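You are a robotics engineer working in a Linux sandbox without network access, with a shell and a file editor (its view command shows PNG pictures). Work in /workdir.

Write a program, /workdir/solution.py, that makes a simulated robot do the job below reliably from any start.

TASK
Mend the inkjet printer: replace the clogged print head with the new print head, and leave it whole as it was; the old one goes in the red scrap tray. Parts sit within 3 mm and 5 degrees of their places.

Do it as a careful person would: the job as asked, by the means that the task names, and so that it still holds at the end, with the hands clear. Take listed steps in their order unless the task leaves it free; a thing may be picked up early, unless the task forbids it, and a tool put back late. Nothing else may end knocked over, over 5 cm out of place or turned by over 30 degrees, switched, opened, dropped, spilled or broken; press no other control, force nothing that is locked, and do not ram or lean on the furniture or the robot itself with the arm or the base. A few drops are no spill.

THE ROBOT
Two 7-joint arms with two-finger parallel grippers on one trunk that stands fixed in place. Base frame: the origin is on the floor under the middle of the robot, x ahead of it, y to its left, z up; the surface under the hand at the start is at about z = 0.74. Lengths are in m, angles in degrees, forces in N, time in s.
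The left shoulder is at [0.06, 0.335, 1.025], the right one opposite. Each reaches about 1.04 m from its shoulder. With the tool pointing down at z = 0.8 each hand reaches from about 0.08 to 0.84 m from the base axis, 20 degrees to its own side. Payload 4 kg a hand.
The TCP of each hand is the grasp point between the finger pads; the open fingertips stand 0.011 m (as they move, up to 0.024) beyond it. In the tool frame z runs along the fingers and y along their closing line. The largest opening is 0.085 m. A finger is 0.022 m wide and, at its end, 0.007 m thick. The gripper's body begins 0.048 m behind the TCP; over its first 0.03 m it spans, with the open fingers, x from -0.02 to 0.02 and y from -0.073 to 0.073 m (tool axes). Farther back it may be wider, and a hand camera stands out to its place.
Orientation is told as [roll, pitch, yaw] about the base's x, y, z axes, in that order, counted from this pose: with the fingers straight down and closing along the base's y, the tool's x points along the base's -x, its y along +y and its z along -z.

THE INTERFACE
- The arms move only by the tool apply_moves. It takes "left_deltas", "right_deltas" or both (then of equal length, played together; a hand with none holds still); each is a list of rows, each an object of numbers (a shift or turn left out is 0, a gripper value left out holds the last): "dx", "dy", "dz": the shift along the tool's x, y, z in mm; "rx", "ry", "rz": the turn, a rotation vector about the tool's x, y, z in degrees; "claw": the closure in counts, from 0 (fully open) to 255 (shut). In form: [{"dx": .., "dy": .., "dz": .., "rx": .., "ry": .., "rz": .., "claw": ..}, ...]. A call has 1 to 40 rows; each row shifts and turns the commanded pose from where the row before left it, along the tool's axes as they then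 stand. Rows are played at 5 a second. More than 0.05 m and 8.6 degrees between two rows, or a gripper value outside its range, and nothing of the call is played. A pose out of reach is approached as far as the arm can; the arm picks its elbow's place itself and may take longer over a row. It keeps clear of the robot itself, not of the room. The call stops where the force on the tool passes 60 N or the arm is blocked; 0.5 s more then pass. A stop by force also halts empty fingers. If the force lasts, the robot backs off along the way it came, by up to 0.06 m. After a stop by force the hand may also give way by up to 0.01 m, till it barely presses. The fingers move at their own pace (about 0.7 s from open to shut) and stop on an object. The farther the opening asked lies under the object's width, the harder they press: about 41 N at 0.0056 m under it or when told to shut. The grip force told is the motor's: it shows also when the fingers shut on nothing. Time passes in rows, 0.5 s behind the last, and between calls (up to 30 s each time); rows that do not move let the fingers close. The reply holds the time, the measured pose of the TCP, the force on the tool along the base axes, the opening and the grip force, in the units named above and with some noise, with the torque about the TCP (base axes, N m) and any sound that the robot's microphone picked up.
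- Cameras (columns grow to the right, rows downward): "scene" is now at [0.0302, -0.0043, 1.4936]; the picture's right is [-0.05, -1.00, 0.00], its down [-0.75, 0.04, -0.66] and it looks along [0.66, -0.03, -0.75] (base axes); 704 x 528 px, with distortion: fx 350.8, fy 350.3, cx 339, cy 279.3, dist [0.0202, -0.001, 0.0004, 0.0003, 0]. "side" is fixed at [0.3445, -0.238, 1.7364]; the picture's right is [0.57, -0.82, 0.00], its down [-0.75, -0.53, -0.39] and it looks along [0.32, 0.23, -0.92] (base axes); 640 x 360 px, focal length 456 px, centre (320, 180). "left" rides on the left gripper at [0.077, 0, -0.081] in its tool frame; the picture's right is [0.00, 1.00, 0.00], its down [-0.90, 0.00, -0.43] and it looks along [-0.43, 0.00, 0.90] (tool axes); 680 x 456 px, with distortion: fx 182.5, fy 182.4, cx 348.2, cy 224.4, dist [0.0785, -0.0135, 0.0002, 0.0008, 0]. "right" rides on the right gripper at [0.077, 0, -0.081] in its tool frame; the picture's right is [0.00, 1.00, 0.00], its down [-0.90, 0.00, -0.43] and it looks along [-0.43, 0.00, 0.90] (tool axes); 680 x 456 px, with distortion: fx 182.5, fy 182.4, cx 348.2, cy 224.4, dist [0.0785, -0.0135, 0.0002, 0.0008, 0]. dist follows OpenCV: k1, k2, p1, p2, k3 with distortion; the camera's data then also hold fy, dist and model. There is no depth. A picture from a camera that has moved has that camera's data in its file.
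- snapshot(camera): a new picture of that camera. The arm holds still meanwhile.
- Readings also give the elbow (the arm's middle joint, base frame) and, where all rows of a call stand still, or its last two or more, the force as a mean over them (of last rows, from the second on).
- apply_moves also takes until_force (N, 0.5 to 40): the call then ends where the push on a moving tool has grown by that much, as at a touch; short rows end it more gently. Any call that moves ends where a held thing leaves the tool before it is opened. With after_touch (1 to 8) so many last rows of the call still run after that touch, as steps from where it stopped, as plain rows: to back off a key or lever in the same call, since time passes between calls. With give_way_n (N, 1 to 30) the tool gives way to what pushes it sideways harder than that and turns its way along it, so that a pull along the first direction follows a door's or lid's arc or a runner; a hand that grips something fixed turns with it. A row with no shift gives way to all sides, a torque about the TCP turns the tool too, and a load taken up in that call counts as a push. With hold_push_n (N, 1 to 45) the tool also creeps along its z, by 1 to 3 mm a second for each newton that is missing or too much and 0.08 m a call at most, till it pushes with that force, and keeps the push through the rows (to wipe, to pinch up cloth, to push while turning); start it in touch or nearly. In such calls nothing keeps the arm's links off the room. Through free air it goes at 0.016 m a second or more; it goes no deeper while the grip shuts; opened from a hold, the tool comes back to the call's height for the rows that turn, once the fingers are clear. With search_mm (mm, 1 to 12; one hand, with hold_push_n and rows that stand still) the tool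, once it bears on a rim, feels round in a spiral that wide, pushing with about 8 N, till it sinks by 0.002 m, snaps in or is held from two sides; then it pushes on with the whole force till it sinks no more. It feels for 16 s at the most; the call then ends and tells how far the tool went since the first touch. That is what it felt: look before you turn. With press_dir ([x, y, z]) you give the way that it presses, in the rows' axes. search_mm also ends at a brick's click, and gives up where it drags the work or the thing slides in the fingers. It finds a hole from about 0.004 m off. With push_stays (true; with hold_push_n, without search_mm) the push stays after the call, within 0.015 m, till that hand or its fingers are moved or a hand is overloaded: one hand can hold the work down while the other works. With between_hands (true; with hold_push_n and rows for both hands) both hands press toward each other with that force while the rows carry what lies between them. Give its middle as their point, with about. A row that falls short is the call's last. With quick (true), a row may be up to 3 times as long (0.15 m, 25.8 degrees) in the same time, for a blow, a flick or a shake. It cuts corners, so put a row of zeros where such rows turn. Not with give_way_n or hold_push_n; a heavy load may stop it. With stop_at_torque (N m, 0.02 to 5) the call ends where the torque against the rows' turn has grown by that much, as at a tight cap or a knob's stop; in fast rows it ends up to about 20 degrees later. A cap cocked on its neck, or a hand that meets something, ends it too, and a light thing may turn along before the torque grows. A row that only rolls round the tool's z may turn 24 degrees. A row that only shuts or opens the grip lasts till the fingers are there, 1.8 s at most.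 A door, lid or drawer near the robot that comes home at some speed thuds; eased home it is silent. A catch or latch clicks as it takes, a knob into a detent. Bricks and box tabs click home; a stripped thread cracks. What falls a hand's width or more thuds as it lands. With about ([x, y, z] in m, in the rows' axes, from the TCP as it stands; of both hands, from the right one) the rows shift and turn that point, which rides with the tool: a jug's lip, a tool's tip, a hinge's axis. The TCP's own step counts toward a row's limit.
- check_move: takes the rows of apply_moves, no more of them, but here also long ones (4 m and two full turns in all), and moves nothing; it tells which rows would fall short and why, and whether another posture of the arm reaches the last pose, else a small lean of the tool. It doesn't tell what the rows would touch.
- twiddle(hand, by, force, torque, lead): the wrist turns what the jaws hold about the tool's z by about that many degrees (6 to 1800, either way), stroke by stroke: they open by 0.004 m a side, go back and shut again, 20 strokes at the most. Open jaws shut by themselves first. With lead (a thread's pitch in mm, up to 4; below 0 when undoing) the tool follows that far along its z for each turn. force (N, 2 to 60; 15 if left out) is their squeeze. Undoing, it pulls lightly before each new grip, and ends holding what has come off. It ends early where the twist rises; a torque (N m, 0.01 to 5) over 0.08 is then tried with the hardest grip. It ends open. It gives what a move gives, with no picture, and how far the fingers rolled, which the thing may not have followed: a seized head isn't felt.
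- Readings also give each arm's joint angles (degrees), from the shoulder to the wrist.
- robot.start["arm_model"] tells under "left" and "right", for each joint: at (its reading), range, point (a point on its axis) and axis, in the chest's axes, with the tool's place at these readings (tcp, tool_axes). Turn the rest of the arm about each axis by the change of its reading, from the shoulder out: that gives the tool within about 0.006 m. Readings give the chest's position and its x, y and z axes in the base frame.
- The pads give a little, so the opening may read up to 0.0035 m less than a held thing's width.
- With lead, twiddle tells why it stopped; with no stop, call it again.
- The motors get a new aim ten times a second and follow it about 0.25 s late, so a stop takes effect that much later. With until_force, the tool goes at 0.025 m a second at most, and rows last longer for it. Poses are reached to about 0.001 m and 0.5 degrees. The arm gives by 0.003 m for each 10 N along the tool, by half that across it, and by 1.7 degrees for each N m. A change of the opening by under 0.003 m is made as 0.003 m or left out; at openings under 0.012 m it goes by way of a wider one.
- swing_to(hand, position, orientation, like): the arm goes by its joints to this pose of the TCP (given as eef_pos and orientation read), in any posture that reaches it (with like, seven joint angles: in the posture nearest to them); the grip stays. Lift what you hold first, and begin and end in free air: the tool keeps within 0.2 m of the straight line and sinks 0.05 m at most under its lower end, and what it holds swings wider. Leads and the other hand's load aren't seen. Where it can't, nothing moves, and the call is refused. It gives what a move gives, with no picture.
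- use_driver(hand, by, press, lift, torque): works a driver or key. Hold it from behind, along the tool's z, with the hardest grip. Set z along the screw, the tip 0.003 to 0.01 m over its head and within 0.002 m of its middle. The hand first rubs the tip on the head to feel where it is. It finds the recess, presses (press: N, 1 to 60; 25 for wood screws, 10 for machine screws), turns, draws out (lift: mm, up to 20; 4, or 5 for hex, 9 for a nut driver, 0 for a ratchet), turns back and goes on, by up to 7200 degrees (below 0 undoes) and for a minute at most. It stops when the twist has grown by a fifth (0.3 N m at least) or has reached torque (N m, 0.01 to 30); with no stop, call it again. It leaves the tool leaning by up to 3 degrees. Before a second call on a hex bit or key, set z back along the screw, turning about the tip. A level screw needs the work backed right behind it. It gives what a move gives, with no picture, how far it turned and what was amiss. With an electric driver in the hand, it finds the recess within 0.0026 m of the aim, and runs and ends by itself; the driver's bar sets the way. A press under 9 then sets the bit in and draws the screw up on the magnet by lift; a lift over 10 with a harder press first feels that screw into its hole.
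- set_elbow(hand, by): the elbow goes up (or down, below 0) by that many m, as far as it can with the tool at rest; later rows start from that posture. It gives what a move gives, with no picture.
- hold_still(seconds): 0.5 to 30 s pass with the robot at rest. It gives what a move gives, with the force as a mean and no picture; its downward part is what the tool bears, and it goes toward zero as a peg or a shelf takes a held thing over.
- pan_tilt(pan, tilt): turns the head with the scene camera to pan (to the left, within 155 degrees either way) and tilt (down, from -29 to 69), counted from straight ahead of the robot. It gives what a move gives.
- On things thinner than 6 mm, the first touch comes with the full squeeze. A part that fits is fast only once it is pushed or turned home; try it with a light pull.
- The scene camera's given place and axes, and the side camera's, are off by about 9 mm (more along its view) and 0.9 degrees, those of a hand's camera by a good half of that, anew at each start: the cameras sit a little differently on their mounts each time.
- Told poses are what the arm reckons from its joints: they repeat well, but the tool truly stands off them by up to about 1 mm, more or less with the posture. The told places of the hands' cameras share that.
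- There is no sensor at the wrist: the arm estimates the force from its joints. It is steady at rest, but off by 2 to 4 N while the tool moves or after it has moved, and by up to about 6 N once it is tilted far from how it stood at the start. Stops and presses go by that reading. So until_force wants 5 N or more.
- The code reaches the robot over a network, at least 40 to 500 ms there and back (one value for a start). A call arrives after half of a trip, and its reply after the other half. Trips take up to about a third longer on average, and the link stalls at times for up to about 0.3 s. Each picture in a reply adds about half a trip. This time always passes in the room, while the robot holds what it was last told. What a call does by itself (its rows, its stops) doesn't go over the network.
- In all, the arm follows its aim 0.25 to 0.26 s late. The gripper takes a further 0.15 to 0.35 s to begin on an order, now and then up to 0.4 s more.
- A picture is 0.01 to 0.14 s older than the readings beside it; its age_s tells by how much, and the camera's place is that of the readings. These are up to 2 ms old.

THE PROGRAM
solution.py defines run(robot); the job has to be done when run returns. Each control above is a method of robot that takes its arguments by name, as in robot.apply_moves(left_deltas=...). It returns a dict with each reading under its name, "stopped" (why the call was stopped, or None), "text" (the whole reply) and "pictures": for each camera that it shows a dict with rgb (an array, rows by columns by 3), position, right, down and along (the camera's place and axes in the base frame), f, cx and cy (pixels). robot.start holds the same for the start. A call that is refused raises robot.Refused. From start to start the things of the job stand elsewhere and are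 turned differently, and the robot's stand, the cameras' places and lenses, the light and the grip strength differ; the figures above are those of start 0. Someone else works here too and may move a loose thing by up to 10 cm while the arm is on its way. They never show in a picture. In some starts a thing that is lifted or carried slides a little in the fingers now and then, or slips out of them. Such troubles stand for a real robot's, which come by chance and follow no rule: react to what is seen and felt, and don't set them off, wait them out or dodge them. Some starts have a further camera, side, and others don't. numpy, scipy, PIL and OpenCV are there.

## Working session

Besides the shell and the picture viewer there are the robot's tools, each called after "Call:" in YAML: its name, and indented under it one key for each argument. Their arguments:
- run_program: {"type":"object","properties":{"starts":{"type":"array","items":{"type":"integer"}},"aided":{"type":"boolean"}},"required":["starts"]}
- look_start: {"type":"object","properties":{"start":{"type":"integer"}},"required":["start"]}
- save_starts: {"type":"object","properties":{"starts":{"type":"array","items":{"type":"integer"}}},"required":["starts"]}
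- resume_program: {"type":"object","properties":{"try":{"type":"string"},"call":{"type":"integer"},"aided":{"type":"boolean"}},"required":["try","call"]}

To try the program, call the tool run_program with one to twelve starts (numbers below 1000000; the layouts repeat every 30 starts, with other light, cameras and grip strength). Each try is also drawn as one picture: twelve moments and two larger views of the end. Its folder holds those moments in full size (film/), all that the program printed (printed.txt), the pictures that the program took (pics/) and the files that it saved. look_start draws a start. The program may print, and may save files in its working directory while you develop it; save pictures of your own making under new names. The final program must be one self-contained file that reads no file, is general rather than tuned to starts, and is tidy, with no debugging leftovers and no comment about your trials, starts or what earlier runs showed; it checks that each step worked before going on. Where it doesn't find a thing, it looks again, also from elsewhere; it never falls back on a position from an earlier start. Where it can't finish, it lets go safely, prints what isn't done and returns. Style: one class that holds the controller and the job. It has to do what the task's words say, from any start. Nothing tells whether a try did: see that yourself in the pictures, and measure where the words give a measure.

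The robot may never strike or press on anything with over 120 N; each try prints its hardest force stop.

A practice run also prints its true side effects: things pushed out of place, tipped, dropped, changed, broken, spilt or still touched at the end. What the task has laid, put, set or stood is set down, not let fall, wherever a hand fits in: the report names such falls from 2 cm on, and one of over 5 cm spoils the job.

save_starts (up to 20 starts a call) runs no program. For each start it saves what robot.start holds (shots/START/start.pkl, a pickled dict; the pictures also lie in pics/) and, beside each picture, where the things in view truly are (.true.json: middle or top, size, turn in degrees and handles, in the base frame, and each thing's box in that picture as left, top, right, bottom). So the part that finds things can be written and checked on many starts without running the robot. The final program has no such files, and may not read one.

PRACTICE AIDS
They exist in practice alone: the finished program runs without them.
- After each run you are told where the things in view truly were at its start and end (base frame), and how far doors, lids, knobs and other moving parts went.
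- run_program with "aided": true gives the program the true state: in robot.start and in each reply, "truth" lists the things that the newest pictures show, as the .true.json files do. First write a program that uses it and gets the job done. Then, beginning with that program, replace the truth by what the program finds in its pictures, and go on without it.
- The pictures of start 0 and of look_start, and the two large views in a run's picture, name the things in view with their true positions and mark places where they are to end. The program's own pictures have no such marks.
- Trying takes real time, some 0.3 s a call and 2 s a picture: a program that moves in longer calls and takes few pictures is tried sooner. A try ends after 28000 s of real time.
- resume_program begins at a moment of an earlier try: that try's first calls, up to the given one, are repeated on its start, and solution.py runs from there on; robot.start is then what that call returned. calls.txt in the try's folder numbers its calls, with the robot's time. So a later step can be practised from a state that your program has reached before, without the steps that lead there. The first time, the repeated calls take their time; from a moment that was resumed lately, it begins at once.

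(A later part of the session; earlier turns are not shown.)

```bash
cd /workdir; cat src/a_geom.py src/b_models.py
```

```text
"""Changes the print head of an inkjet printer.

The things are modelled as painted boxes and found by their colours and edges. The printer is drawn within the right
arm's strong reach, and the left hand holds it down while the right one pulls off the cartridges and the old head.
The old head goes in the tray, the new head and the cartridges are pressed in till they snap, and the printer is slid
back. A part that is dropped or has been moved is looked for and taken up again.
"""
import contextlib
import functools
import itertools
from types import SimpleNamespace

import cv2
import numpy as np
from scipy.spatial import ConvexHull
from scipy.spatial.transform import Rotation

MM = 1e-3
UP, LEVEL = np.array([0.0, 0.0, 1.0]), np.array([1.0, 1.0, 0.0])
TABLE_Z = 0.74
AIR = -1
TABLE, DARK, GREY, WHITE, BLUE, CYAN, MAGENTA, YELLOW, RED, STAIN, ORANGE, SLATE, NOTE = range(13)
PAINTS = np.array([  # red, green, blue, spread of the log brightness, spread of the hue
    (0.71, 0.95, 1.19, 0.35, 0.04), (0.26, 0.28, 0.30, 0.45, 0.07), (0.60, 0.67, 0.72, 0.28, 0.06),
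    (1.15, 1.22, 1.22, 0.38, 0.05), (0.31, 0.56, 0.92, 0.35, 0.12), (0.41, 0.94, 1.21, 0.30, 0.12),
    (0.99, 0.50, 0.77, 0.35, 0.18), (1.19, 1.11, 0.41, 0.35, 0.15), (0.82, 0.30, 0.29, 0.40, 0.20),
    (0.50, 0.31, 0.45, 0.35, 0.13), (0.80, 0.57, 0.25, 0.40, 0.17), (0.51, 0.55, 0.59, 0.25, 0.05),
    (1.31, 1.36, 1.04, 0.25, 0.09)], np.float32)
COLOURS = PAINTS[:, :3]


# ---------------------------------------------------------------- poses (4 x 4 matrices)

def rigid(shift=(0, 0, 0), turn=(0, 0, 0)):
    """Pose or poses from a shift in metres and a rotation vector in degrees."""
    shift, turn = np.broadcast_arrays(np.asarray(shift, float), np.asarray(turn, float))
    pose = np.tile(np.eye(4), shift.shape[:-1] + (1, 1))
    matrices = Rotation.from_rotvec(np.radians(turn).reshape(-1, 3)).as_matrix()
    pose[..., :3, :3] = matrices.reshape(shift.shape[:-1] + (3, 3))
    pose[..., :3, 3] = shift
    return pose


def inverse(pose):
    return np.linalg.inv(pose)


def place(pose, points):
    """Points of a pose's frame in the frame that the pose is given in."""
    return points @ np.swapaxes(pose[..., :3, :3], -1, -2) + pose[..., None, :3, 3]


def shifted(pose, shift):
    return rigid(shift) @ pose


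def nudged(pose, shift, turn):
    """A pose shifted, and turned about its own origin, along the base's axes."""
    return rigid(pose[..., :3, 3] + shift, turn) @ shifted(pose, -pose[..., :3, 3])


def turn_of(pose):
    return Rotation.from_matrix(pose[..., :3, :3]).as_rotvec(degrees=True)


def yaw_of(pose):
    return np.degrees(np.arctan2(pose[..., 1, 0] - pose[..., 0, 1], pose[..., 0, 0] + pose[..., 1, 1]))


def tilt_of(pose):
    return np.degrees(np.arccos(np.clip(pose[..., 2, 2], -1, 1)))


def yawed(angles):
    return rigid(turn=np.multiply.outer(angles, UP))


def gap(first, second):
    """Distance and angle between two poses."""
    step = inverse(first) @ second
    return np.linalg.norm(step[:3, 3]), np.linalg.norm(turn_of(step))


def close(first, second, distance, angle):
    return np.less(gap(first, second), (distance, angle)).all()


def alike(poses, pose):
    """Which poses lie near a pose and are turned about the same way."""
    near = np.linalg.norm(poses[..., :2, 3] - pose[:2, 3], axis=-1) < 0.06
    return near & (np.einsum("...ij,ij", poses[..., :3, :3], pose[:3, :3]) > 2.96)


def unit(vectors):
    return vectors / np.maximum(np.linalg.norm(vectors, axis=-1, keepdims=True), 1e-9)


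def grid(*axes):
    """All combinations of the values on the axes, one to a row."""
    return np.stack(np.meshgrid(*axes, indexing="ij"), -1).reshape(-1, len(axes))


def spread(low, high, pitch):
    """Middles of equal cells, each about one pitch long."""
    count = max(1, round((high - low) / pitch))
    return low + (np.arange(count) + 0.5) * (high - low) / count


# ---------------------------------------------------------------- shapes (painted boxes)

def blocks(rows, marks=(), dots=()):
    """A shape from rows (x0, x1, y0, y1, z0, z1, paint) and dots (x, y, z, radius, paint), in mm.

    Marks are flat rows that lie on a face; dots lie on a face that looks up."""
    def corners(table):
        return np.sort(np.reshape([row[:6] for row in table], (-1, 3, 2)), -1).swapaxes(1, 2) * MM
    return SimpleNamespace(
        boxes=corners(rows), paints=[row[6] for row in rows],
        marks=corners(marks), mark_paints=[row[6] for row in marks],
        dots=[(np.array(dot[:3]) * MM, dot[3] * MM, dot[4]) for dot in dots])


def within(box, points, margin=0.0):
    return ((points >= box[0] - margin) & (points <= box[1] + margin)).all(-1)


def paint_at(shape, points):
    paint = np.full(points.shape[:-1], AIR)
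    for box, colour in zip(shape.boxes, shape.paints):
        paint[within(box, points)] = colour
    solid = paint != AIR
    for box, colour in zip(shape.marks, shape.mark_paints):
        paint[solid & within(box, points, (box[0] == box[1]) * 0.4 * MM)] = colour
    for middle, radius, colour in shape.dots:
        near = np.linalg.norm(points - middle, axis=-1) < radius
        paint[solid & near & (abs(points[..., 2] - middle[2]) < 0.4 * MM)] = colour
    return paint


def add_skin(shape, pitch):
    """Gives the shape sample points on its outer faces, with normals and paints."""
    points, normals = [], []
    for box, axis, side in itertools.product(shape.boxes, range(3), range(2)):
        face = grid(*[[box[side, k]] if k == axis else spread(*box[:, k], pitch) for k in range(3)])
        points.append(face)
        normals.append(np.tile(np.eye(3)[axis] * (2 * side - 1), (len(face), 1)))
    points, normals = np.vstack(points), np.vstack(normals)
    keep = np.flatnonzero(paint_at(shape, points + 0.2 * MM * normals) == AIR)
    keep = np.random.default_rng(0).permutation(keep)
    shape.skin, shape.normals = points[keep], normals[keep]
    shape.skin_paints = paint_at(shape, shape.skin - 0.2 * MM * shape.normals)


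def add_outline(shape, pitch, rounded):
    """Gives the shape sample points on its edges and paint borders, with the faces that meet there."""
    rows = []
    for box, axis in itertools.product([*shape.boxes, *shape.marks], range(3)):
        if box[0, axis] < box[1, axis]:
            line = grid(*[spread(*box[:, k], pitch) if k == axis else np.unique(box[:, k]) for k in range(3)])
            rows += [(point, np.eye(3)[axis - 1], np.eye(3)[axis - 2]) for point in line]
    for middle, radius, _ in shape.dots:
        for angle in spread(0, 2 * np.pi, min(pitch / radius, 0.7)):
            outward = np.array([np.cos(angle), np.sin(angle), 0])
            rows.append((middle + radius * outward, outward, UP))
    points, first, second = map(np.array, zip(*rows))
    around = np.stack([first + second, second - first, -first - second, first - second], 1)
    paint = paint_at(shape, points[:, None] + 0.2 * MM * around)
    solid = paint != AIR
    flat = (solid.sum(1) == 2) & (np.where(solid, paint, 99).min(1) != paint.max(1))
    corner = solid.sum(1) == 1
    outward = -(around * solid[..., None]).sum(1)
    faces = np.stack([unit(axis * (outward * axis).sum(1, keepdims=True)) for axis in (first, second)], 1)
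    faces[flat] = unit(outward[flat])[:, None]
    keep = np.flatnonzero(flat | corner)
    keep = keep[np.unique(points[keep].round(5), axis=0, return_index=True)[1]]
    keep = np.random.default_rng(0).permutation(keep)
    shape.outline, shape.faces = points[keep], faces[keep]
    shape.tangents = np.cross(first, second)[keep]
    shape.roundness = rounded * (corner & (paint.max(1) == shape.paints[0]))[keep]


def resting_turns(corners):
    """The turns that lay a shape on each large face of its hull, the upright one first."""
    hull = ConvexHull(corners)
    sides = corners[hull.simplices[:, 1:]] - corners[hull.simplices[:, :1]]
    normals, face = np.unique(hull.equations[:, :3].round(4) + 0, axis=0, return_inverse=True)
    areas = np.bincount(face.ravel(), np.linalg.norm(np.cross(sides[:, 0], sides[:, 1]), axis=1) / 2)
    normals = np.array(sorted(normals[areas > 700 * MM ** 2], key=lambda normal: normal[2]))
    return rigid(turn=unit(np.cross(normals + (1e-6, 0, 0), -UP)) * np.degrees(np.arccos(-normals[:, 2:])))


def underside(shape, poses):
    """The height of a shape's lowest corner, counted from its frame's origin."""
    return (poses[..., 2, :3] @ shape.corners.T).min(-1)


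def with_yaws(turns, step=15):
    """Each of the turns at each heading."""
    return (yawed(np.arange(0, 360, step))[:, None] @ turns).reshape(-1, 4, 4)


def model(rows, marks=(), dots=(), pitch=2.5, rounded=0.0):
    """Blocks with all that is needed to see them; the first one's edges are rounded by so many mm."""
    shape = blocks(rows, marks, dots)
    add_skin(shape, 2 * pitch * MM)
    add_outline(shape, pitch * MM, rounded * MM)
    shape.corners = np.vstack([grid(*box.T) for box in shape.boxes])
    shape.rests = resting_turns(shape.corners)
    return shape


def cast(things, origin, rays, table=True):
    """Follows rays to the first of the (shape, pose) pairs or the table: their lengths and paints."""
    reach = (TABLE_Z - origin[2]) / np.minimum(rays[:, 2], -1e-6) if table else np.full(len(rays), np.inf)
    paint = np.full(len(rays), TABLE)
    for shape, pose in things:
        start, ways = (origin - pose[:3, 3]) @ pose[:3, :3], rays @ pose[:3, :3] + 1e-12
        before, slopes = reach.copy(), 1 / ways.T
        for box in shape.boxes:
            low, high = (box[0] - start)[:, None] * slopes, (box[1] - start)[:, None] * slopes
            enter, leave = np.minimum(low, high).max(0), np.maximum(low, high).min(0)
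            reach = np.where((enter > 0) & (enter < leave) & (enter < reach), enter, reach)
        hit = reach < before
        found = paint_at(shape, start + ways[hit] * (reach[hit, None] + 0.02 * MM))
        paint[hit] = np.where(found == AIR, shape.paints[0], found)
    return reach, paint


# ---------------------------------------------------------------- the things
# Each part's frame lies in the middle of its bounds, turned as it sits in the printer:
# x to the back, y to the left. The printer's frame lies on the table under the head's seat.

def head_model(stains=(), smears=()):
    return model(
        [(-31.7, 31.5, -26.2, 26.2, -24.5, -11, DARK), (-31.7, -22.6, -26.2, 26.2, -11, 5, DARK),
         (-31.7, -24.1, -14.6, 14.6, 5, 24.5, BLUE)],
        marks=[(-31.7, -31.7, -11, 11, -22, -10, ORANGE), *smears],
        dots=[*stains, (-10, -11, -11, 5, CYAN), (5, -11, -11, 5, MAGENTA), (20, -11, -11, 5, YELLOW),
              (5, 16, -11, 2.8, GREY)])


def cartridge_model(half, body, stripes):
    marks = [(-19, 25, 1 - half, half - 1, 26, 26, WHITE)]
    for low, high, paint in stripes:
        marks += [(-26.3, 4.1, low, high, 26, 26, paint), (-26.3, -26.3, low, high, 1, 26, paint)]
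    return model([(-26.3, 26.3, -half, half, -25.5, 26, body)], marks)


SHAPES = {
    "printer": model(
        [(-100, 148, -189, 189, 0, 48, WHITE), (-100, -81, -160, 160, 48, 82, WHITE),
         (-97, 58, 160, 186, 48, 108, WHITE), (-97, 58, -186, -160, 48, 108, WHITE),
         (58, 145, -186, 186, 48, 120, WHITE), (52, 58, -160, 160, 48, 107, DARK),
         (71.5, 137, -111, 91, 120, 123, SLATE),
         (-81, 52, -160, 160, 48, 49, DARK), (-44, 44, -32, 32, 49, 70, DARK),
         (-44, 44, 27, 32, 70, 100, DARK), (-44, 44, -32, -27, 70, 100, DARK),
         (-44, -33, -27, 27, 70, 100, DARK), (33, 44, -27, 27, 70, 100, DARK)],
        marks=[(76, 111, 99, 168, 120, 120, NOTE), (-100, -100, -112, 112, 8, 26, DARK)],
        dots=[(x, 172.5, 108, 5.7, SLATE) for x in (-59.7, -37.1, -14.5)], pitch=4, rounded=10),
    "tray": model(
        [(-64, 64, -64, 64, 0, 4, RED), (-64, 64, 61, 64, 4, 29, RED), (-64, 64, -64, -61, 4, 29, RED),
         (61, 64, -61, 61, 4, 29, RED), (-64, -61, -61, 61, 4, 29, RED)], pitch=4, rounded=2),
    "colour cartridge": cartridge_model(15.1, GREY, [(-12.6, -4.2, YELLOW), (-4.2, 4.2, MAGENTA), (4.2, 12.6, CYAN)]),
    "black cartridge": cartridge_model(10.1, DARK, [(-7.2, 7.2, DARK)]),
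    "new head": head_model(),
    "old head": head_model([(-8, 0, -11, 10.5, STAIN), (14, -7, -11, 12, STAIN), (12, 13, -11, 8, STAIN)],
                           [(-31.7, -24.1, -8, 13, 24.5, 24.5, STAIN), (-31.7, -31.7, -8, 13, 10, 24.5, STAIN)]),
}
SEATS = {"colour cartridge": rigid((0.005, -0.011, 0.11)), "black cartridge": rigid((0.005, 0.016, 0.11)),
         "new head": rigid((0, 0, 0.095)), "old head": rigid((0, 0, 0.095))}
RIM_Z = TABLE_Z + 0.1  # of the carriage that takes the head


def tip_length(width):
    """How far the fingertips stand beyond the grasp point."""
    return np.interp(width, (0, 0.03, 0.053, 0.07, 0.085), (0.024, 0.023, 0.0205, 0.0165, 0.011))


def gripper_shape(width):
    """Fingers, knuckles, body, wrist and camera in the tool's frame."""
    pad, tip = width / 2 / MM, tip_length(width) / MM
    rows = [(-38, 38, -42, 42, -125, -78), (-47, 47, -47, 47, -350, -125), (-60, -38, -20, 20, -125, -75),
            (55, 102, -20, 20, -125, -70), (40, 85, -48, 48, -175, -125)]
    for side in (-1, 1):
        rows += [(-11, 11, side * pad, side * (pad + 7), tip - 8, tip),
                 (-11, 11, side * pad, side * (pad + 14), tip - 38, tip - 8),
                 (-19, 19, side * max(pad - 3, 0), side * (pad + 26), -48, tip - 38),
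                 (-14, 14, side * (pad + 26), side * (48 + pad / 2), -48, tip - 56),
                 (-20, 20, 0, side * (63 + pad / 4), -95, -48)]
    return blocks([row + (DARK,) for row in rows])
```

```bash
cd /workdir; cat dev/debug.py; cat dev/h.py; cat dev/t25.py; cat src/c_views.py; ls runs/027_start61/pics | head -80
```

```text
# ================================================================ development logging
import pickle as _pickle, time as _time, traceback as _tb
_NAMES={'colour cartridge':'colour ink cartridge','black cartridge':'black ink cartridge','old head':'clogged print head','new head':'new print head','tray':'red scrap tray','printer':'inkjet printer'}
import builtins as _bi
_LOG=[]
def print(*a):
    line=' '.join(map(str,a))
    with open('log.txt','a') as f: f.write(line+'\n')
    if line.startswith(('Stopping','Tidying')):
        with open('log.txt','a') as f: f.write(_tb.format_exc())
    if line.startswith(('Trying','Stopping','Tidying','Not done','The ','Traceback','real time')): _LOG.append(line[:1500].replace('Trying again: the ','').replace(' out of the fingers',''))
np.set_printoptions(suppress=True,linewidth=220)
def _show(T): return 'p%s r%s'%((T[:3,3]*1e3).round(1).tolist(),turn_of(T).round(1).tolist())
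def _tp(T): return 'p%s yaw %.1f tilt %.1f'%((T[:3,3]*1e3).round(1).tolist(),yaw_of(T),tilt_of(T))
class _Spy:
    def __init__(s,r): s._r=r; s.truth={}; s.fresh=[]; s.n=0; s.calls=0; s.start=r.start; s.Refused=r.Refused
    def __getattr__(s,k):
        f=getattr(s._r,k)
        def g(**kw):
            rep=f(**kw); s.calls+=1
            if rep.get('truth'):
                s.fresh=rep['truth']
                for o in rep['truth']: s.truth[o['name']]=o
            if k=='snapshot': s.pic=rep['pictures'][kw['camera']]
            elif k=='check_move':
                if 'fall short' in rep['text']: print('      CHECK',rep['text'][:400].replace('\n',' '))
            else:
                h=kw.get('hand') or ('left' if 'left_deltas' in kw else 'right'); rows=kw.get(h+'_deltas',[])
                print('      #%d %s'%(s.calls,k[:5]),h[0],len(rows),'t',rep['t'],rep[h+'_eef_pos'],rep[h+'_orientation'],'F',rep[h+'_force'],'w',rep[h+'_gripper_width'],'j',[round(j) for j in rep[h+'_joint angles']],{a:b for a,b in kw.items() if a=='until_force'} or '',(rep['stopped'] or '')[:90],rep.get('heard',''))
            return rep
        return g
def _true(spy,name):
    for o in spy.fresh:
        if o['name']==_NAMES[name]:
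            T=rigid(o['centre'],(0,0,o['yaw']+90))
            if name=='printer': T[:3,3]-=T[:3,0]*0.024
            if name in('printer','tray'): T[2,3]=0.74
            return T,o['tilt']
def _err(self,name,pose):
    t=_true(self.robot,name)
    if t is None: return '%s: %s'%(name,_tp(pose))
    return '%s: %s ERR %s dyaw %.1f (true tilt %d)'%(name,_tp(pose),((pose-t[0])[:3,3]*1e3).round(1).tolist(),(yaw_of(pose)-yaw_of(t[0])+180)%360-180,t[1])
_fit,_best=fit,best_sighting
def fit(views,group,*a,**k):
    r=_fit(views,group,*a,**k)
    if len(group)>1 or len(a)>3 and np.any(a[3]): print('    fit share %.2f'%r[2],'mount',_show(r[1]))
    return r
_twin=best_way_round; _QUIET=[0]
def best_way_round(*a,**k):
    r=_twin(*a,**k)
    if r is not a[2]: print('    twin merit %.2f pattern %.2f vs %.2f %.2f'%(r.merit,400*r.pattern,a[2].merit,400*a[2].pattern),'SURE' if r.sure else 'unsure',_tp(r.pose))
    return r
def best_sighting(*a,**k):
    r=_best(*a,**k)
    if not _QUIET[0]: print('    sighting e %.2f c %.2f o %.2f'%(r.edges,r.colours,r.odds),'m %.2f'%r.merit,'SURE' if r.sure else 'unsure',_tp(r.pose))
    return r
class _Debug(PrinterRepair):
    def look(self,camera):
        v=super().look(camera); r=self.robot; r.n+=1; tag='%03d_%s'%(r.n,camera)
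        print('    look',tag)
        state={k:x for k,x in vars(self).items() if k not in('robot','readings','clutter','bulk')}
        _pickle.dump(dict(r.pic,hand=camera,rep={k:x for k,x in self.readings.items() if k!='pictures'},truth=r.fresh,state=state),open(tag+'.pkl','wb'))
        return v
    def survey(self):
        super().survey(); np.savez_compressed('clutter.npz',clutter=self.clutter,bulk=self.bulk)
        print('  survey',[_tp(self.places[n]) for n in('tray','new head')])
    def rake(self,name):
        print('RAKE',name); super().rake(name)
    def confirm(self,name,view):
        print('  confirm',name); super().confirm(name,view); print('  confirmed',_err(self,name,self.places[name]))
    def measure_printer(self,*a):
        super().measure_printer(*a); print('  measured',_err(self,'printer',self.places['printer']),'mount',_show(self.mounts['right']))
    def hunt(self):
        n=self.lost[0]; print('HUNT',self.lost); t=_time.time(); super().hunt(); print('  found',_err(self,n,self.places[n]),'%.0f s'%(_time.time()-t))
    def see_grip(self,view):
        s=super().see_grip(view); h=self.held; T=self.tool(h.hand)
        print('  grip known',_err(self,h.name,T@h.grip))
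        if s is not None: print('  grip seen ',_err(self,h.name,T@s),'| vs ref %.1f mm %.1f deg'%(gap(h.seen,s)[0]*1e3,gap(h.seen,s)[1]))
        return s
    def best_pick(self,name,goal):
        t=_time.time(); r=super().best_pick(name,goal)
        if r: print('PICK',name,goal,r[0],'seating',r[1].seating,'w',round(r[1].width*1e3),'gape',r[2],_tp(self.places[name]@r[1].pose@DOWN),'%.1f s'%(_time.time()-t))
        return r
    def put(self,goal):
        print('PUT',self.held.name,goal); super().put(goal)
    def slide_printer(self,goal):
        print('SLIDE to',_tp(goal)); return super().slide_printer(goal)
def run(robot):
    t=_time.time()
    try: _Debug(_Spy(robot)).mend()
    except Exception: print(_tb.format_exc())
    print('real time %.0f s, cpu %.0f s'%(_time.time()-t,_time.process_time())); _bi.print(' | '.join(_LOG)[-1400:])
import sys,glob,pickle,json,os,time
import numpy as np, cv2
def src(*names):
    return ''.join(open(f).read() for f in sorted(glob.glob('/workdir/src/*.py')) if not names or os.path.basename(f)[0] in names)
NAMES={'colour cartridge':'colour ink cartridge','black cartridge':'black ink cartridge','old head':'clogged print head','new head':'new print head','tray':'red scrap tray','printer':'inkjet printer'}
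def load(f): return pickle.load(open(f if f.endswith('.pkl') else f+'.pkl','rb'))
from scipy.spatial.transform import Rotation as Rot
def tcp(rep,h):
    T=np.eye(4); T[:3,3]=rep[h+'_eef_pos']; T[:3,:3]=Rot.from_euler('xyz',rep[h+'_orientation'],degrees=True).as_matrix()@np.diag([-1.,1,-1]); return T
def truth(p,name):
    for o in p['truth'] or []:
        if o['name']==NAMES[name]:
            T=np.eye(4); T[:3,3]=o['centre']; T[:3,:3]=Rot.from_euler('z',o['yaw']+90,degrees=True).as_matrix()
            if name=='printer': T[:3,3]-=T[:3,0]*0.024; T[2,3]=0.74
            if name=='tray': T[2,3]=0.74
            return T
def view_of(G,p,corr=np.eye(4)):
    bl=[(G['gripper_shape'](p['rep'][h+'_gripper_width']),tcp(p['rep'],h)) for h in ('left','right')]
    return G['make_view'](p,corr,bl)
def overlay(G,view,things,draw=None,sc=2,box=None,gain=150,span=2):
    im=np.clip(view.image[...,::-1]*gain,0,255).astype(np.uint8)
    if box is None: box=(0,0,im.shape[1],im.shape[0])
    x0,y0,x1,y1=box; im=cv2.copyMakeBorder(im,300,300,300,300,0)[y0+300:y1+300,x0+300:x1+300]
    im=cv2.resize(im,None,fx=sc,fy=sc,interpolation=cv2.INTER_CUBIC)
    for t in (things if draw is None else draw):
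        m=G['match_edges'](view,*t,things,span); px=(G['project'](view,m.points)-(x0,y0)+.5)*sc-.5
        for q,s,o in zip(px,m.strength,m.offsets):
            if 0<=q[0]<im.shape[1]-1 and 0<=q[1]<im.shape[0]-1: cv2.circle(im,(int(q[0]*16),int(q[1]*16)),12,(0,255,0) if s>.4 and abs(o)<.8 else (0,0,255),-1,cv2.LINE_AA,4)
    return im
def around(G,view,point,r):
    u,v=np.clip(G['project'](view,np.array(point)[None])[0],0,(view.image.shape[1],view.image.shape[0])).round().astype(int); return (u-r,v-r,u+r,v+r)
def sheet(ims,cols,out='/workdir/pics/m.png',names=None):
    h=max(i.shape[0] for i in ims);w=max(i.shape[1] for i in ims)
    ims=[cv2.copyMakeBorder(i,0,h-i.shape[0],0,w-i.shape[1],0) for i in ims]
    for i,n in zip(ims,names or []): cv2.putText(i,n,(3,14),0,0.5,(0,255,255),1)
    while len(ims)%cols: ims.append(ims[0]*0)
    cv2.imwrite(out,np.vstack([np.hstack(ims[i:i+cols]) for i in range(0,len(ims),cols)]))
def show(T): return 'p %s r %s'%((T[:3,3]*1e3).round(1),Rot.from_matrix(T[:3,:3]).as_rotvec(degrees=True).round(2))
np.set_printoptions(suppress=True,linewidth=200)
def ortho(G,view,pose,axis,level,lo,hi,res=3,gain=150,gridmm=10):
    ax=[k for k in range(3) if k!=axis]
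    a=np.arange(lo[0],hi[0],1/res); b=np.arange(lo[1],hi[1],1/res)
    P=np.zeros((len(a),len(b),3)); P[...,ax[0]]=a[:,None]; P[...,ax[1]]=b[None]; P[...,axis]=level
    px=G['project'](view,G['place'](pose,P.reshape(-1,3)*1e-3)).reshape(len(a),len(b),2).astype(np.float32)
    im=np.clip(cv2.remap(view.image,px,None,cv2.INTER_CUBIC)[...,::-1]*gain,0,255).astype(np.uint8)
    for x in range(int(np.ceil(lo[0]/gridmm))*gridmm,int(hi[0]),gridmm):
        r=int((x-lo[0])*res); im[r,::5]=(0,255,0); cv2.putText(im,str(x),(0,r),0,0.33,(0,0,255),1)
    for y in range(int(np.ceil(lo[1]/gridmm))*gridmm,int(hi[1]),gridmm):
        c=int((y-lo[1])*res); im[::5,c]=(0,255,0); cv2.putText(im,str(y),(c,im.shape[0]-3),0,0.33,(0,0,255),1)
    return im
def dataset(G,pat='*',hand='right'):
    """yields (file, picture, view, {name: pose}) with the true poses of upright things"""
    C=load('/workdir/dev/cal')
    for d,(P,mt) in C.items():
        known={}
        for f in sorted(glob.glob(f'/workdir/runs/{d}/*.pkl')):
            p=load(f)
            for n in NAMES:
                T=truth(p,n)
                if T is not None:
                    o=[o for o in p['truth'] if o['name']==NAMES[n]][0]
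                    if o['tilt']<=2: known[n]=T
                    else: known.pop(n,None)
            import fnmatch
            if p['hand']==hand and fnmatch.fnmatch(os.path.basename(f)[3:-4],pat): yield d[4:]+'/'+os.path.basename(f)[:-4],p,view_of(G,p,mt if hand=='right' else np.eye(4)),dict(known)
def shot(i,cam='scene'):
    s=pickle.load(open(f'/workdir/shots/{i}/start.pkl','rb'))
    return dict(s['pictures'][cam],hand=cam,rep=s,truth=json.load(open(f'/workdir/shots/{i}/pics/000_{cam}.true.json'))['things'])
"""geometric simulation of the pick / put / rake logic"""
from replay import *
G=module(); g=types.SimpleNamespace(**G); rng=np.random.default_rng(int(sys.argv[2]))
def setup(i):
    job=g.PrinterRepair(types.SimpleNamespace(start={})); H=np.array([(.616,.666)[i%2],-.24+.05*(i//2%5),.74]); job.places['printer']=job.home=g.rigid(H)
    job.places['tray']=g.rigid(H+(-.046,.295,0)); job.places['new head']=g.rigid(H+(rng.uniform(.08,.14),rng.uniform(.24,.36),.0245),(0,0,rng.uniform(0,360)))
    for n in('old head','black cartridge','colour cartridge'): job.places[n]=job.seat(n)
    X=g.map_points(); job.bulk=X[...,0]<job.home[0,3]-0.40
    job.move_printer(job.work_place()@g.inverse(job.home)); return job
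def bring(job,n,goal):
    log=[]; job.left_behind.clear()
    for k in range(12):
        if job.has_arrived(n,goal): return log
        c=job.best_pick(n,goal)
        if not c:
            try: h,s,w=job.best_rake(n)
            except g.Impasse: return log+['IMPASSE']
            job.places[n]=g.shifted(job.places[n],0.5*w); log.append('rake'); continue
        h,gr,gape=c; job.left_behind.append(job.places.pop(n)); cost,pose,taker=job.best_put(n,goal,h,g.inverse(gr.pose),gr.width,job.destinations(n,goal))
        job.places[n]=pose; log.append(h[0]+(taker or 'table')[:2]+'%.0f'%g.tilt_of(pose))
        if taker=='printer': job.latched.add(n)
    return log+['LOOP']
STEPS=[("colour cartridge","table"),("black cartridge","table"),("old head","tray"),("new head","printer"),("black cartridge","printer"),("colour cartridge","printer")]
if sys.argv[1]=='nominal':
    for i in range(int(sys.argv[2]),40,2):
        job=setup(i); print(i,job.places['new head'][:2,3].round(2),[bring(job,*s) for s in STEPS],flush=True)
else:
    t0=time.time()
    while time.time()-t0<float(sys.argv[3]):
        i=rng.integers(30); job=setup(i); k=rng.integers(6); P=job.places['printer']
        for j,(n,goal) in enumerate(STEPS[:k]):
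            if goal=='table': job.places[n]=P@g.rigid(np.add(g.STAGING[n],(0,0,0.0255)))
            elif goal=='tray': job.places[n]=job.places['tray']@g.rigid((0,0,0.0285))
            else: job.places[n]=job.seat(n); job.latched.add(n)
        n,goal=STEPS[k]; sh=g.SHAPES[n]; job.places.pop(n); H=job.heights()
        for rep in range(4):
            while True:
                T=g.yawed(rng.uniform(0,360) if rng.random()<.6 else 90*rng.integers(4)+rng.normal()*4)@sh.rests[rng.integers(len(sh.rests))]
                loc=(rng.uniform(-.08,.04),rng.uniform(-.16,.16),0) if sys.argv[1]=='bay' else (rng.uniform(-.27,.25),rng.uniform(-.3,.45),0)
                T[:3,3]=g.place(P,np.array([loc]))[0]; hs=g.map_at(H,g.place(T,np.vstack([sh.skin,sh.corners])))
                if np.ptp(hs)<.002 and hs.max()<.8 and (sys.argv[1]=='bay' or hs.max()<.75) and T[0,3]>job.home[0,3]-.37 and (loc[0]<-.1 or loc[1]>.19 or sys.argv[1]=='bay' or loc[0]<0): break
            T[2,3]=hs.max()-g.underside(sh,T); job.places[n]=T; job.latched.discard(n)
            r=bring(job,n,goal); print(i,n,goal,np.round(loc[:2],3),'top',T[:3,2].round(1),len(r),r,flush=True)


# ---------------------------------------------------------------- pictures

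def make_view(picture, correction, blockers):
    """An undistorted picture whose colours are scaled so that the table has its usual blue."""
    lens = np.array([[picture["f"], 0, picture["cx"]], [0, picture.get("fy", picture["f"]), picture["cy"]], [0, 0, 1]])
    distortion = np.array(picture.get("dist", np.zeros(5)), float)
    image = cv2.undistort(np.float32(picture["rgb"]) + 1, lens, distortion)
    valid = cv2.undistort(np.ones(image.shape[:2], np.float32), lens, distortion) > 0.999
    told = rigid(picture["position"])
    told[:3, :3] = Rotation.from_matrix(np.transpose([picture[key] for key in ("right", "down", "along")])).as_matrix()
    pixels = image[valid][::7]
    red, green, blue = pixels.T
    lit = green > 0.8 * np.median(green)
    bluish = pixels[lit & (blue > 1.2 * red) & (green > 1.08 * red) & (blue > 1.04 * green)]
    table = np.median(bluish, 0) if len(bluish) > 100 else COLOURS[TABLE] * 160
    image *= np.float32(COLOURS[TABLE] / table)
    valid = cv2.erode(np.uint8(valid), np.ones((7, 7)), borderValue=0)
    return SimpleNamespace(image=image, valid=valid, lens=lens, pose=told @ correction, blockers=blockers)


def project(view, points):
    """Pixels of base-frame points; points behind the camera fall outside the picture."""
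    local = (points - view.pose[:3, 3]) @ view.pose[:3, :3]
    return local[..., :2] / np.maximum(local[..., 2:], 1e-4) * np.diag(view.lens)[:2] + view.lens[:2, 2]


def rays_through(view, pixels):
    flat = (pixels - view.lens[:2, 2]) / np.diag(view.lens)[:2]
    return unit(np.column_stack([flat, np.ones(len(flat))])) @ view.pose[:3, :3].T


def look_up(image, pixels):
    """Values at the nearest pixels; those outside get the border's."""
    nearest = np.clip(pixels + 0.5, 0, (image.shape[1] - 1, image.shape[0] - 1)).astype(int)
    return image[nearest[..., 1], nearest[..., 0]]


def unblocked(view, pixels, distances):
    """Which pixels are inside the picture and not hidden by a gripper."""
    reach = cast(view.blockers, view.pose[:3, 3], rays_through(view, pixels), table=False)[0]
    return (look_up(view.valid, pixels) > 0) & (reach > distances)


# ---------------------------------------------------------------- fitting shapes to edges

SHADINGS = np.array([0.6, 1, 1.7])  # how much more light one side of an edge may get than the other


def match_edges(view, shape, pose, things, span):
    """Pairs the visible points of a shape's outline with the picture's edges, up to span pixels away."""
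    eye = view.pose[:3, 3]
    points, tangents = place(pose, shape.outline), shape.tangents @ pose[:3, :3].T
    distances, pixels = np.linalg.norm(points - eye, axis=1), project(view, points)
    along = project(view, points + MM * tangents) - pixels
    across = unit(along)[:, ::-1] * (1, -1)
    facing = np.einsum("nfk,nk->nf", shape.faces @ pose[:3, :3].T, unit(eye - points)).max(1)
    keep = np.flatnonzero((facing > 0.1) & unblocked(view, pixels, distances))
    keep = keep[cast(things, eye, unit(points[keep] - eye))[0] > distances[keep] - 2 * MM]
    paints = np.stack([cast(things, eye, rays_through(view, pixels[keep] + side * across[keep]))[1]
                       for side in (-3, -0.6, 0.6, 3)], 1)
    steps, plain = np.diff(COLOURS[paints], axis=1), paints[:, 1] == paints[:, 2]
    steps[plain] = abs(steps[plain]) + [[0], [0.05], [0]]
    strongest = np.einsum("nkc,nc->nk", steps, steps[:, 1]).argmax(1) == 1
    sharp = (shape.roundness[keep] == 0) & (shape.faces[keep, 0] != shape.faces[keep, 1]).any(1)
    usable = strongest & (sharp | ~plain)
    keep, steps, plain, paints = keep[usable], steps[usable, 1], plain[usable], paints[usable]
    offsets = np.arange(-span - 1, span + 1.1, 0.5)
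    lines = np.float32(pixels[keep, None] + offsets[:, None] * across[keep, None])
    profile = cv2.remap(view.image, lines, None, cv2.INTER_LINEAR) if len(keep) else np.zeros((0, len(offsets), 3))
    lit = unit(COLOURS[paints[:, 2]] * SHADINGS[:, None, None] - COLOURS[paints[:, 1]])
    rise = np.einsum("nkc,snc->snk", profile[:, 2:] - profile[:, :-2], lit).max(0)
    peaks = (rise[:, 1:-1] >= rise[:, :-2]) & (rise[:, 1:-1] > rise[:, 2:])
    full = 0.15 * np.linalg.norm(steps, axis=1, keepdims=True) * (0.4 + profile.mean((1, 2))[:, None]) + 0.03
    strength = np.clip(rise[:, 1:-1] / full, 0, 1.5) * peaks
    best, rows = (strength / (1 + (offsets[2:-2] / span) ** 2)).argmax(1), np.arange(len(keep))
    before, peak, after = (rise[rows, best + k] for k in range(3))
    found = offsets[best + 2] + np.clip(0.25 * (after - before) / (2 * peak - before - after + 1e-9), -0.25, 0.25)
    return SimpleNamespace(
        points=points[keep], across=across[keep], targets=pixels[keep] + found[:, None] * across[keep], offsets=found,
        strength=np.minimum(strength[rows, best], 1), length=np.linalg.norm(along[keep], axis=1) * (1 - 0.5 * plain),
        noise=np.hypot(0.5 + 0.2 * plain, shape.roundness[keep] * view.lens[0, 0] / distances[keep]))


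def unpack(states, slack, pivot, mount_slack):
    """The motions of a group and of a camera's mount, from states that count in slacks.

    A slack says how far off each may be: three shifts in mm and three turns in degrees."""
    moves = np.split(states * np.r_[slack, mount_slack] * np.tile([MM, MM, MM, 1, 1, 1], 2), 4, axis=-1)
    return pivot @ rigid(*moves[:2]) @ inverse(pivot), rigid(*moves[2:])


def fit(views, group, others, slack, pivot, mount_slack=(0,) * 6, state=np.zeros(12), spans=(5, 3, 2, 2)):
    """Moves a rigid group of (shape, pose) pairs about a pivot, and the camera on its mount, till the edges agree.

    Returns the group's motion, the mount's and the share of the edges found."""
    def arrange(state):
        motion, mount = unpack(state, slack, pivot, mount_slack)
        return motion, mount, [SimpleNamespace(**{**vars(view), "pose": view.pose @ mount}) for view in views]

    def misses(state):
        trial, _, seen = arrange(state)
        step = trial @ inverse(motion)
        return np.concatenate([((project(seen[k], place(step, match.points)) - match.targets) * match.across).sum(1)
                               for k, match in matches])

    for span in spans:
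        motion, _, seen = arrange(state)
        moved = [(shape, motion @ pose) for shape, pose in group]
        matches = [(k, match_edges(view, *thing, moved + others, span))
                   for k, view in enumerate(seen) for thing in moved]
        strength, noise, length = np.hstack([(match.strength, match.noise, match.length) for _, match in matches])
        error = misses(state)
        slopes = np.stack([misses(state + step) - error for step in 0.01 * np.eye(12)], 1) / 0.01
        change = np.zeros(12)
        for width in (0.6 * span, 0.4 * span, 0.3 * span):
            outlying = (error + slopes @ change) / np.maximum(width, noise)
            weight = 0.2 * (strength / noise / (1 + outlying ** 2)) ** 2
            change = -np.linalg.solve(slopes.T * weight @ slopes + np.eye(12), slopes.T * weight @ error + state)
        state = state + change
    agree = np.minimum(2 * strength, 1) * np.exp(-0.5 * ((error + slopes @ change) / (1.5 * noise)) ** 2)
    return *arrange(state)[:2], (agree * length).sum() / (length.sum() + 3)
000_left.json
000_left.png
000_right.json
000_right.png
000_scene.json
000_scene.png
000_side.json
000_side.png
006_scene.json
006_scene.png
011_right.json
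011_right.png
014_right.json
014_right.png
018_right.json
018_right.png
023_scene.json
023_scene.png
029_left.json
029_left.png
032_left.json
032_left.png
036_left.json
036_left.png
058_right.json
058_right.png
061_right.json
061_right.png
065_right.json
065_right.png
069_scene.json
069_scene.png
074_right.json
074_right.png
079_right.json
079_right.png
102_right.json
102_right.png
108_right.json
108_right.png
113_right.json
113_right.png
120_right.json
120_right.png
141_right.json
141_right.png
144_right.json
144_right.png
148_right.json
148_right.png
155_left.json
155_left.png
162_right.json
162_right.png
166_right.json
166_right.png
169_right.json
169_right.png
176_left.json
176_left.png
183_left.json
183_left.png
186_left.json
186_left.png
193_left.json
193_left.png
199_right.json
199_right.png
203_right.json
203_right.png
224_right.json
224_right.png
231_right.json
231_right.png
237_left.json
237_left.png
243_left.json
243_left.png
247_left.json
247_left.png
```

```bash
cd /workdir; cat src/d_search.py
```

```text
# ---------------------------------------------------------------- maps of the table top

CELL = 2 * MM
MAP_CORNER = np.array([0.0, -0.9])
MAP_SHAPE = (900, 600)


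def map_points(step=1):
    """The points of the table that the cells of a map stand for."""
    rows, columns = np.mgrid[:MAP_SHAPE[0]:step, :MAP_SHAPE[1]:step] + (step - 1) / 2
    return np.dstack([np.dstack([columns, rows]) * CELL + MAP_CORNER, np.full(rows.shape, TABLE_Z)])


def map_at(chart, points):
    return look_up(chart, (points[..., :2] - MAP_CORNER) / CELL)


def disc(radius):
    return cv2.getStructuringElement(cv2.MORPH_ELLIPSE, (2 * round(radius) + 1,) * 2)


def relief(things):
    """A map of the heights of things, as seen from straight above."""
    heights, points = np.full(MAP_SHAPE, TABLE_Z, np.float32), map_points()
    for shape, pose in things:
        corners, sky = place(pose, shape.corners)[:, :2], pose[:3, 3] + 100 * UP
        near = within((corners.min(0), corners.max(0)), points[..., :2], CELL)
        rays = unit(points[near] - sky)
        heights[near] = np.maximum(heights[near], sky[2] + rays[:, 2] * cast([(shape, pose)], sky, rays)[0])
    return heights


def rise_needed(heights, poses, points):
    """How far each pose has to go up to bring its points clear of a map of heights."""
    rises = []
    for chunk in np.array_split(poses, len(poses) * len(points) // 200000 + 1):
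        placed = place(chunk, points)
        rises.append((map_at(heights, placed) - placed[..., 2]).max(1))
    return np.concatenate(rises)


def chart_clutter(view, things):
    """Maps what is neither table nor a known thing: its greatest possible height, and where it is bulky."""
    paints = predict(view, things)[1]
    bare = cv2.medianBlur(np.uint8(likelihoods(view.image)[..., TABLE] > -2), 3) > 0
    known = cv2.dilate(np.uint8(paints != TABLE), disc(4)) > 0
    points = map_points(2)
    foreign = cv2.morphologyEx(np.uint8(look_up(~bare & ~known, project(view, points))), cv2.MORPH_OPEN, disc(1))
    bulk = cv2.morphologyEx(foreign, cv2.MORPH_OPEN, disc(14))
    column, height = foreign > 0, np.zeros(foreign.shape, np.float32)
    for level in np.arange(0.01, 0.3, 0.01):
        height[column] = level
        column &= ~look_up(bare, project(view, points + level * UP))
    beyond_front_edge = np.cumsum(foreign == 0, 1) > 20
    height = np.minimum(height, 6 * CELL * cv2.distanceTransform(foreign, cv2.DIST_L2, 3)) * beyond_front_edge
    return [chart.repeat(2, 0).repeat(2, 1) for chart in (TABLE_Z + height, cv2.dilate(bulk, disc(2)) > 0)]


# ---------------------------------------------------------------- searching by colour

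QUARTER_TURNS = rigid(turn=[turn for turn in Rotation.create_group("O").as_rotvec(degrees=True) if turn.any()])
ALL_TURNS = rigid(turn=Rotation.random(3000, 0).as_rotvec(degrees=True))


def likelihoods(colours):
    """For each colour and paint, the log likelihood against the best fitting paint: from -4 to 0."""
    bright, usual = colours.mean(-1, keepdims=True) + 1e-3, COLOURS.mean(1)
    hue, hues = colours / bright, COLOURS / usual[:, None]
    hue_miss = (hue ** 2).sum(-1, keepdims=True) - 2 * hue @ hues.T + (hues ** 2).sum(1)
    brighter = np.log(bright / usual) / PAINTS[:, 3]
    variance = PAINTS[:, 4] ** 2 + (0.012 / bright) ** 2
    likely = -0.5 * (np.maximum(brighter, -brighter / 1.6) ** 2 + hue_miss / variance) - np.log(PAINTS[:, 3] * variance)
    return np.maximum(likely - np.maximum(likely.max(-1, keepdims=True), 1), -4)


def predict(view, things):
    """The distance and the paint that each pixel should show."""
    height, width = view.valid.shape
    rays = rays_through(view, grid(np.arange(0, height, 2), np.arange(0, width, 2))[:, ::-1] + 0.5)
    return [layer.reshape(-1, (width + 1) // 2).repeat(2, 0).repeat(2, 1)[:height, :width]
            for layer in cast(things, view.pose[:3, 3], rays)]


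def weigh(view, things, bulk):
    """Gives the view its evidence of something besides the known things: odds by paint and edges by direction."""
    smooth = cv2.GaussianBlur(view.image, (3, 3), 0.6)
    likely = likelihoods(smooth)
    view.depth, paints = predict(view, things + view.blockers)
    nearby = np.dstack([cv2.dilate(np.uint8(paints == paint), disc(2)) for paint in range(len(PAINTS))])
    expected = np.where(nearby, likely, -3).max(2)
    rays = rays_through(view, grid(*map(np.arange, paints.shape))[:, ::-1]).reshape(*paints.shape, 3)
    unknown = (paints == TABLE) & map_at(bulk, view.pose[:3, 3] + rays * view.depth[..., None])
    view.odds = (likely - np.where(unknown, 0, expected)[..., None]).astype(np.float32)
    view.depth[view.valid == 0] = 0
    jumps = cv2.morphologyEx(np.float32(paints + np.log(view.depth + MM)), cv2.MORPH_GRADIENT, disc(2)) > 0.08
    grey = np.log(smooth.mean(2) + 0.1)
    slope = (cv2.Sobel(grey, cv2.CV_32F, 1, 0) + 1j * cv2.Sobel(grey, cv2.CV_32F, 0, 1)) * ~(jumps | unknown)
    turned = slope[..., None] * np.exp(-1j * np.pi / 8 * np.arange(8))
    edges = cv2.dilate(np.float32(np.clip(2.5 * (abs(turned.real) - 2 * abs(turned.imag)) - 0.3, 0, 1)), disc(1))
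    view.edges = cv2.GaussianBlur(edges, (0, 0), 1.2) - cv2.blur(edges, (25, 25))


def glimpse(view, points):
    """The flat index of each point's pixel, and whether the point lies before the known things."""
    index = look_up(np.arange(view.depth.size).reshape(view.depth.shape), project(view, points))
    rays = points - view.pose[:3, 3]
    return index, np.einsum("...c,...c", rays, rays) < (view.depth.ravel()[index] + 5 * MM) ** 2


def evidence(views, shape, poses, count):
    """How well each pose explains weighed views, from so many points of the shape's skin and of its outline."""
    scores = []
    for chunk in np.array_split(poses, len(poses) * count // 50000 + 1):
        skin, outline, score = place(chunk, shape.skin[:count]), place(chunk, shape.outline[:count]), 0
        onward = place(chunk, shape.outline[:count] + MM * shape.tangents[:count])
        for view in views:
            eyes = unit(np.einsum("nij,ni->nj", chunk[:, :3, :3], view.pose[:3, 3] - chunk[:, :3, 3]))
            index, seen = glimpse(view, skin)
            odds = view.odds.ravel()[index * len(PAINTS) + shape.skin_paints[:count]]
            score = score + (np.maximum(eyes @ shape.normals[:count].T, 0) * seen * odds).mean(1)
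            index, seen = glimpse(view, outline)
            along = project(view, onward) - project(view, outline)
            direction = np.int64(np.arctan2(along[..., 1], along[..., 0]) * 8 / np.pi + 12.5) % 8
            facing = np.maximum(eyes @ shape.faces[:count, 0].T, eyes @ shape.faces[:count, 1].T) > 0.05
            score = score + (facing * seen * view.edges.ravel()[index * 8 + direction]).mean(1)
        scores.append(score / len(views))
    return np.concatenate(scores)


def shortlist(views, shape, poses, keep):
    """The few distinct poses with the most evidence."""
    for count, share in ((25, 20000), (90, 2500), (400, 1000)):
        poses = poses[np.argsort(-evidence(views, shape, poses, count))[:share]]
    kept = []
    while len(poses) and len(kept) < keep:
        kept.append(poses[0])
        far = np.linalg.norm(poses[:, :3, 3] - poses[0, :3, 3], axis=1) > 0.012
        poses = poses[far | (np.linalg.norm(turn_of(inverse(poses[0]) @ poses), axis=1) > 25)]
    return np.array(kept)


def jostled(views, shape, poses, slack):
    """Each pose moved on to more evidence, by the best of ever smaller random moves."""
    random = np.random.default_rng(0)
    for scale in (0.6, 0.6, 0.35, 0.35, 0.2, 0.2):
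        moves = scale * random.normal(size=(len(poses), 24, 6)) * slack
        moves[:, 0] = 0
        trials = nudged(poses[:, None], moves[..., :3] * MM, moves[..., 3:])
        scores = evidence(views, shape, trials.reshape(-1, 4, 4), 200).reshape(len(poses), -1)
        poses = trials[np.arange(len(poses)), scores.argmax(1)]
    return poses


def rough_state(views, group, slack, pivot, mount_slack):
    """A state to start a fit from, found by sampling ever closer round the guesses with the most evidence."""
    random, mean, covariance = np.random.default_rng(0), np.zeros(12), 2 * np.eye(12)
    for _ in range(12):
        states = random.multivariate_normal(mean, covariance, 500)
        motions, mounts = unpack(states, slack, pivot, mount_slack)
        scores = -0.003 * (states ** 2).sum(1)
        for view, (shape, pose) in itertools.product(views, group):
            count = min(len(shape.skin) // 8, 500)
            poses = view.pose @ inverse(view.pose @ mounts) @ motions @ pose
            scores += evidence([view], shape, poses, count) * count / 500
        best = states[np.argsort(-scores)[:60]]
        mean, covariance = best.mean(0), 0.7 * np.cov(best.T) + 0.3 * covariance
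    return mean


def resting_poses(views, shape, turns, places, heights):
    """The turns at the places where the views show most of the shape's paints, each let down on the heights."""
    ball = shape.skin[:100] * np.linspace(0.3, 0.9, 100)[:, None]
    middles = rigid(np.column_stack([places, np.zeros(len(places))]))
    middles[:, 2, 3] = rise_needed(heights, middles, ball)
    promise = 0
    for view in views:
        index, seen = glimpse(view, place(middles, ball))
        promise += (view.odds[..., np.unique(shape.skin_paints)].max(2).clip(0).ravel()[index] * seen).mean(1)
    places = places[np.argsort(-promise)[:max(200000 // len(turns), 300)]]
    each = min(len(turns), 200000 // len(places))
    poses = turns[np.arange(len(places) * each) % len(turns)]
    poses[:, :2, 3] = places.repeat(each, 0)
    poses[:, 2, 3] = rise_needed(heights, poses, 0.9 * np.vstack([shape.corners, shape.skin[:60]]))
    poses[:, 2, 3] -= 0.1 * underside(shape, poses)
    return poses


def colour_agreement(views, thing, others):
    """Compares a thing's visible skin with the pictures.

    Returns the share that has its own paint, rare paints counting more, and how far the patterns on
    its faces show, whatever the light on each: below zero where they are missing."""
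    (shape, pose), fits, paints, pattern = thing, [[0.0]], [[TABLE]], 0
    points, normals = place(pose, shape.skin[:700]), shape.normals[:700]
    for view in views:
        eye = view.pose[:3, 3]
        pixels, distances = project(view, points), np.linalg.norm(points - eye, axis=1)
        facing = (normals @ pose[:3, :3].T * unit(eye - points)).sum(1)
        seen = unblocked(view, pixels, distances) & (facing > 0.2)
        seen &= cast([thing] + others, eye, unit(points - eye))[0] > distances - MM
        paint, colours = shape.skin_paints[:700][seen], look_up(view.image, pixels[seen])
        paints.append(paint)
        fits.append(np.minimum((likelihoods(colours)[np.arange(len(paint)), paint] + 4) / 3, 1))
        tints = np.log(np.array([colours, COLOURS[paint]]) + 0.03) @ (np.eye(3) - 1 / 6)  # brightness counts half
        faces = normals[seen] @ (1, 2, 3)
        for face in np.unique(faces)[:, None] == faces:
            shown, painted = tints[:, face] - tints[:, face].mean(1, keepdims=True)
            pattern += ((shown - 0.17 * painted) * painted).sum(1) @ facing[seen][face] / len(points)
    fits, paints = np.concatenate(fits), np.concatenate(paints)
    return np.average(fits, weights=np.bincount(paints)[paints] ** -0.5), pattern


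def refine(views, shape, pose, others, slack, axes=np.eye(4)):
    """A sighting of one shape: its pose fitted to the edges, and how far edges and colours bear it out.

    A sure sighting is plain unless it is so faint that the printer's dark insides might account for it."""
    pivot = shifted(axes, pose[:3, 3] - axes[:3, 3])
    motion, _, edges = fit(views, [(shape, pose)], others, slack, pivot)
    pose = motion @ pose
    colours, pattern = colour_agreement(views, (shape, pose), others)
    odds = evidence(views, shape, pose[None], 600)[0]
    sure = edges > 0.52 and colours > 0.4 and odds > 0.15
    return SimpleNamespace(pose=pose, edges=edges, colours=colours, pattern=pattern, merit=edges + colours + 2 * odds,
                           odds=odds, sure=sure, plain=sure and (odds > 0.2 or pose[2, 3] < TABLE_Z + 0.045))


def best_sighting(views, shape, poses, others, slack):
    return max((refine(views, shape, pose, others, slack) for pose in poses), key=lambda sighting: sighting.merit)


def likeliest(sightings):
    return max(sightings, key=lambda sighting: (sighting.plain, sighting.sure, sighting.merit), default=None)


def best_way_round(views, shape, sighting, turns, others, slack, margin=0.0):
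    """The sighting, or one better by a margin that fills about the same room but lies another way up or round."""
    twins = sighting.pose @ QUARTER_TURNS
    twins = twins[(abs(twins[:, None, 2, :3] - turns[None, :, 2, :3]).max(2) < 0.25).any(1)]
    twins[:, 2, 3] += underside(shape, sighting.pose) - underside(shape, twins)
    rivals = [refine(views, shape, twin, others, slack) for twin in shortlist(views, shape, twins, 9)]
    return max([sighting] + [rival for rival in rivals if rival.merit > sighting.merit - 0.6],
               key=lambda rival: rival.merit + 400 * rival.pattern + margin * (rival is sighting))


def recognise(views, shape, turns, places, others, slack):
    """The best sighting of a shape that lies in one of the turns near one of the places."""
    poses = shortlist(views, shape, resting_poses(views, shape, turns, places, relief(others)), 100)
    poses = shortlist(views, shape, jostled(views, shape, poses, slack), 6)
    return best_way_round(views, shape, best_sighting(views, shape, poses, others, slack), turns, others, slack)
```

```bash
cd /workdir; ls runs/027_start61/pics | tail -42; cat runs/027_start61/pics/303_left.json; echo; cat runs/027_start61/pics/299_left.json; cat dev/show.sh
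```

```text
193_left.json
193_left.png
199_right.json
199_right.png
203_right.json
203_right.png
224_right.json
224_right.png
231_right.json
231_right.png
237_left.json
237_left.png
243_left.json
243_left.png
247_left.json
247_left.png
254_left.json
254_left.png
260_right.json
260_right.png
265_right.json
265_right.png
269_right.json
269_right.png
281_right.json
281_right.png
286_right.json
286_right.png
290_right.json
290_right.png
293_right.json
293_right.png
299_left.json
299_left.png
303_left.json
303_left.png
324_right.json
324_right.png
327_right.json
327_right.png
330_right.json
330_right.png
{"position": [0.3707, -0.2456, 0.8956], "right": [-0.8656, -0.5009, -0.0016], "down": [-0.4706, 0.8143, -0.3396], "along": [0.1714, -0.2932, -0.9406], "f": 182.5, "cx": 348.2, "cy": 224.4, "fy": 182.4, "dist": [0.0785, -0.0135, 0.0002, 0.0008, 0], "model": "radial", "age_s": 0.025}
{"position": [0.3502, -0.2106, 0.9376], "right": [-0.866, -0.5, 0.0013], "down": [-0.4726, 0.8177, -0.3286], "along": [0.1633, -0.2852, -0.9444], "f": 182.5, "cx": 348.2, "cy": 224.4, "fy": 182.4, "dist": [0.0785, -0.0135, 0.0002, 0.0008, 0], "model": "radial", "age_s": 0.038}#!/bin/bash
# show.sh run from-regex nth to-regex
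awk -v a="$2" -v n="$3" '$0~a{c++} c>=n' /workdir/runs/$1/log.txt | awk -v b="$4" '$0~b{exit} {print}' | sed -E "s/ j \[[^]]*\]//; s/^ +//; s/ apply//; s/\{'until_force': ([0-9]+)\}/uf\1/; s/stopped in row ([0-9]+).*as much.*/STOP\1/; s/ t [0-9.]+//; s/, / /g" | cut -c1-170
```

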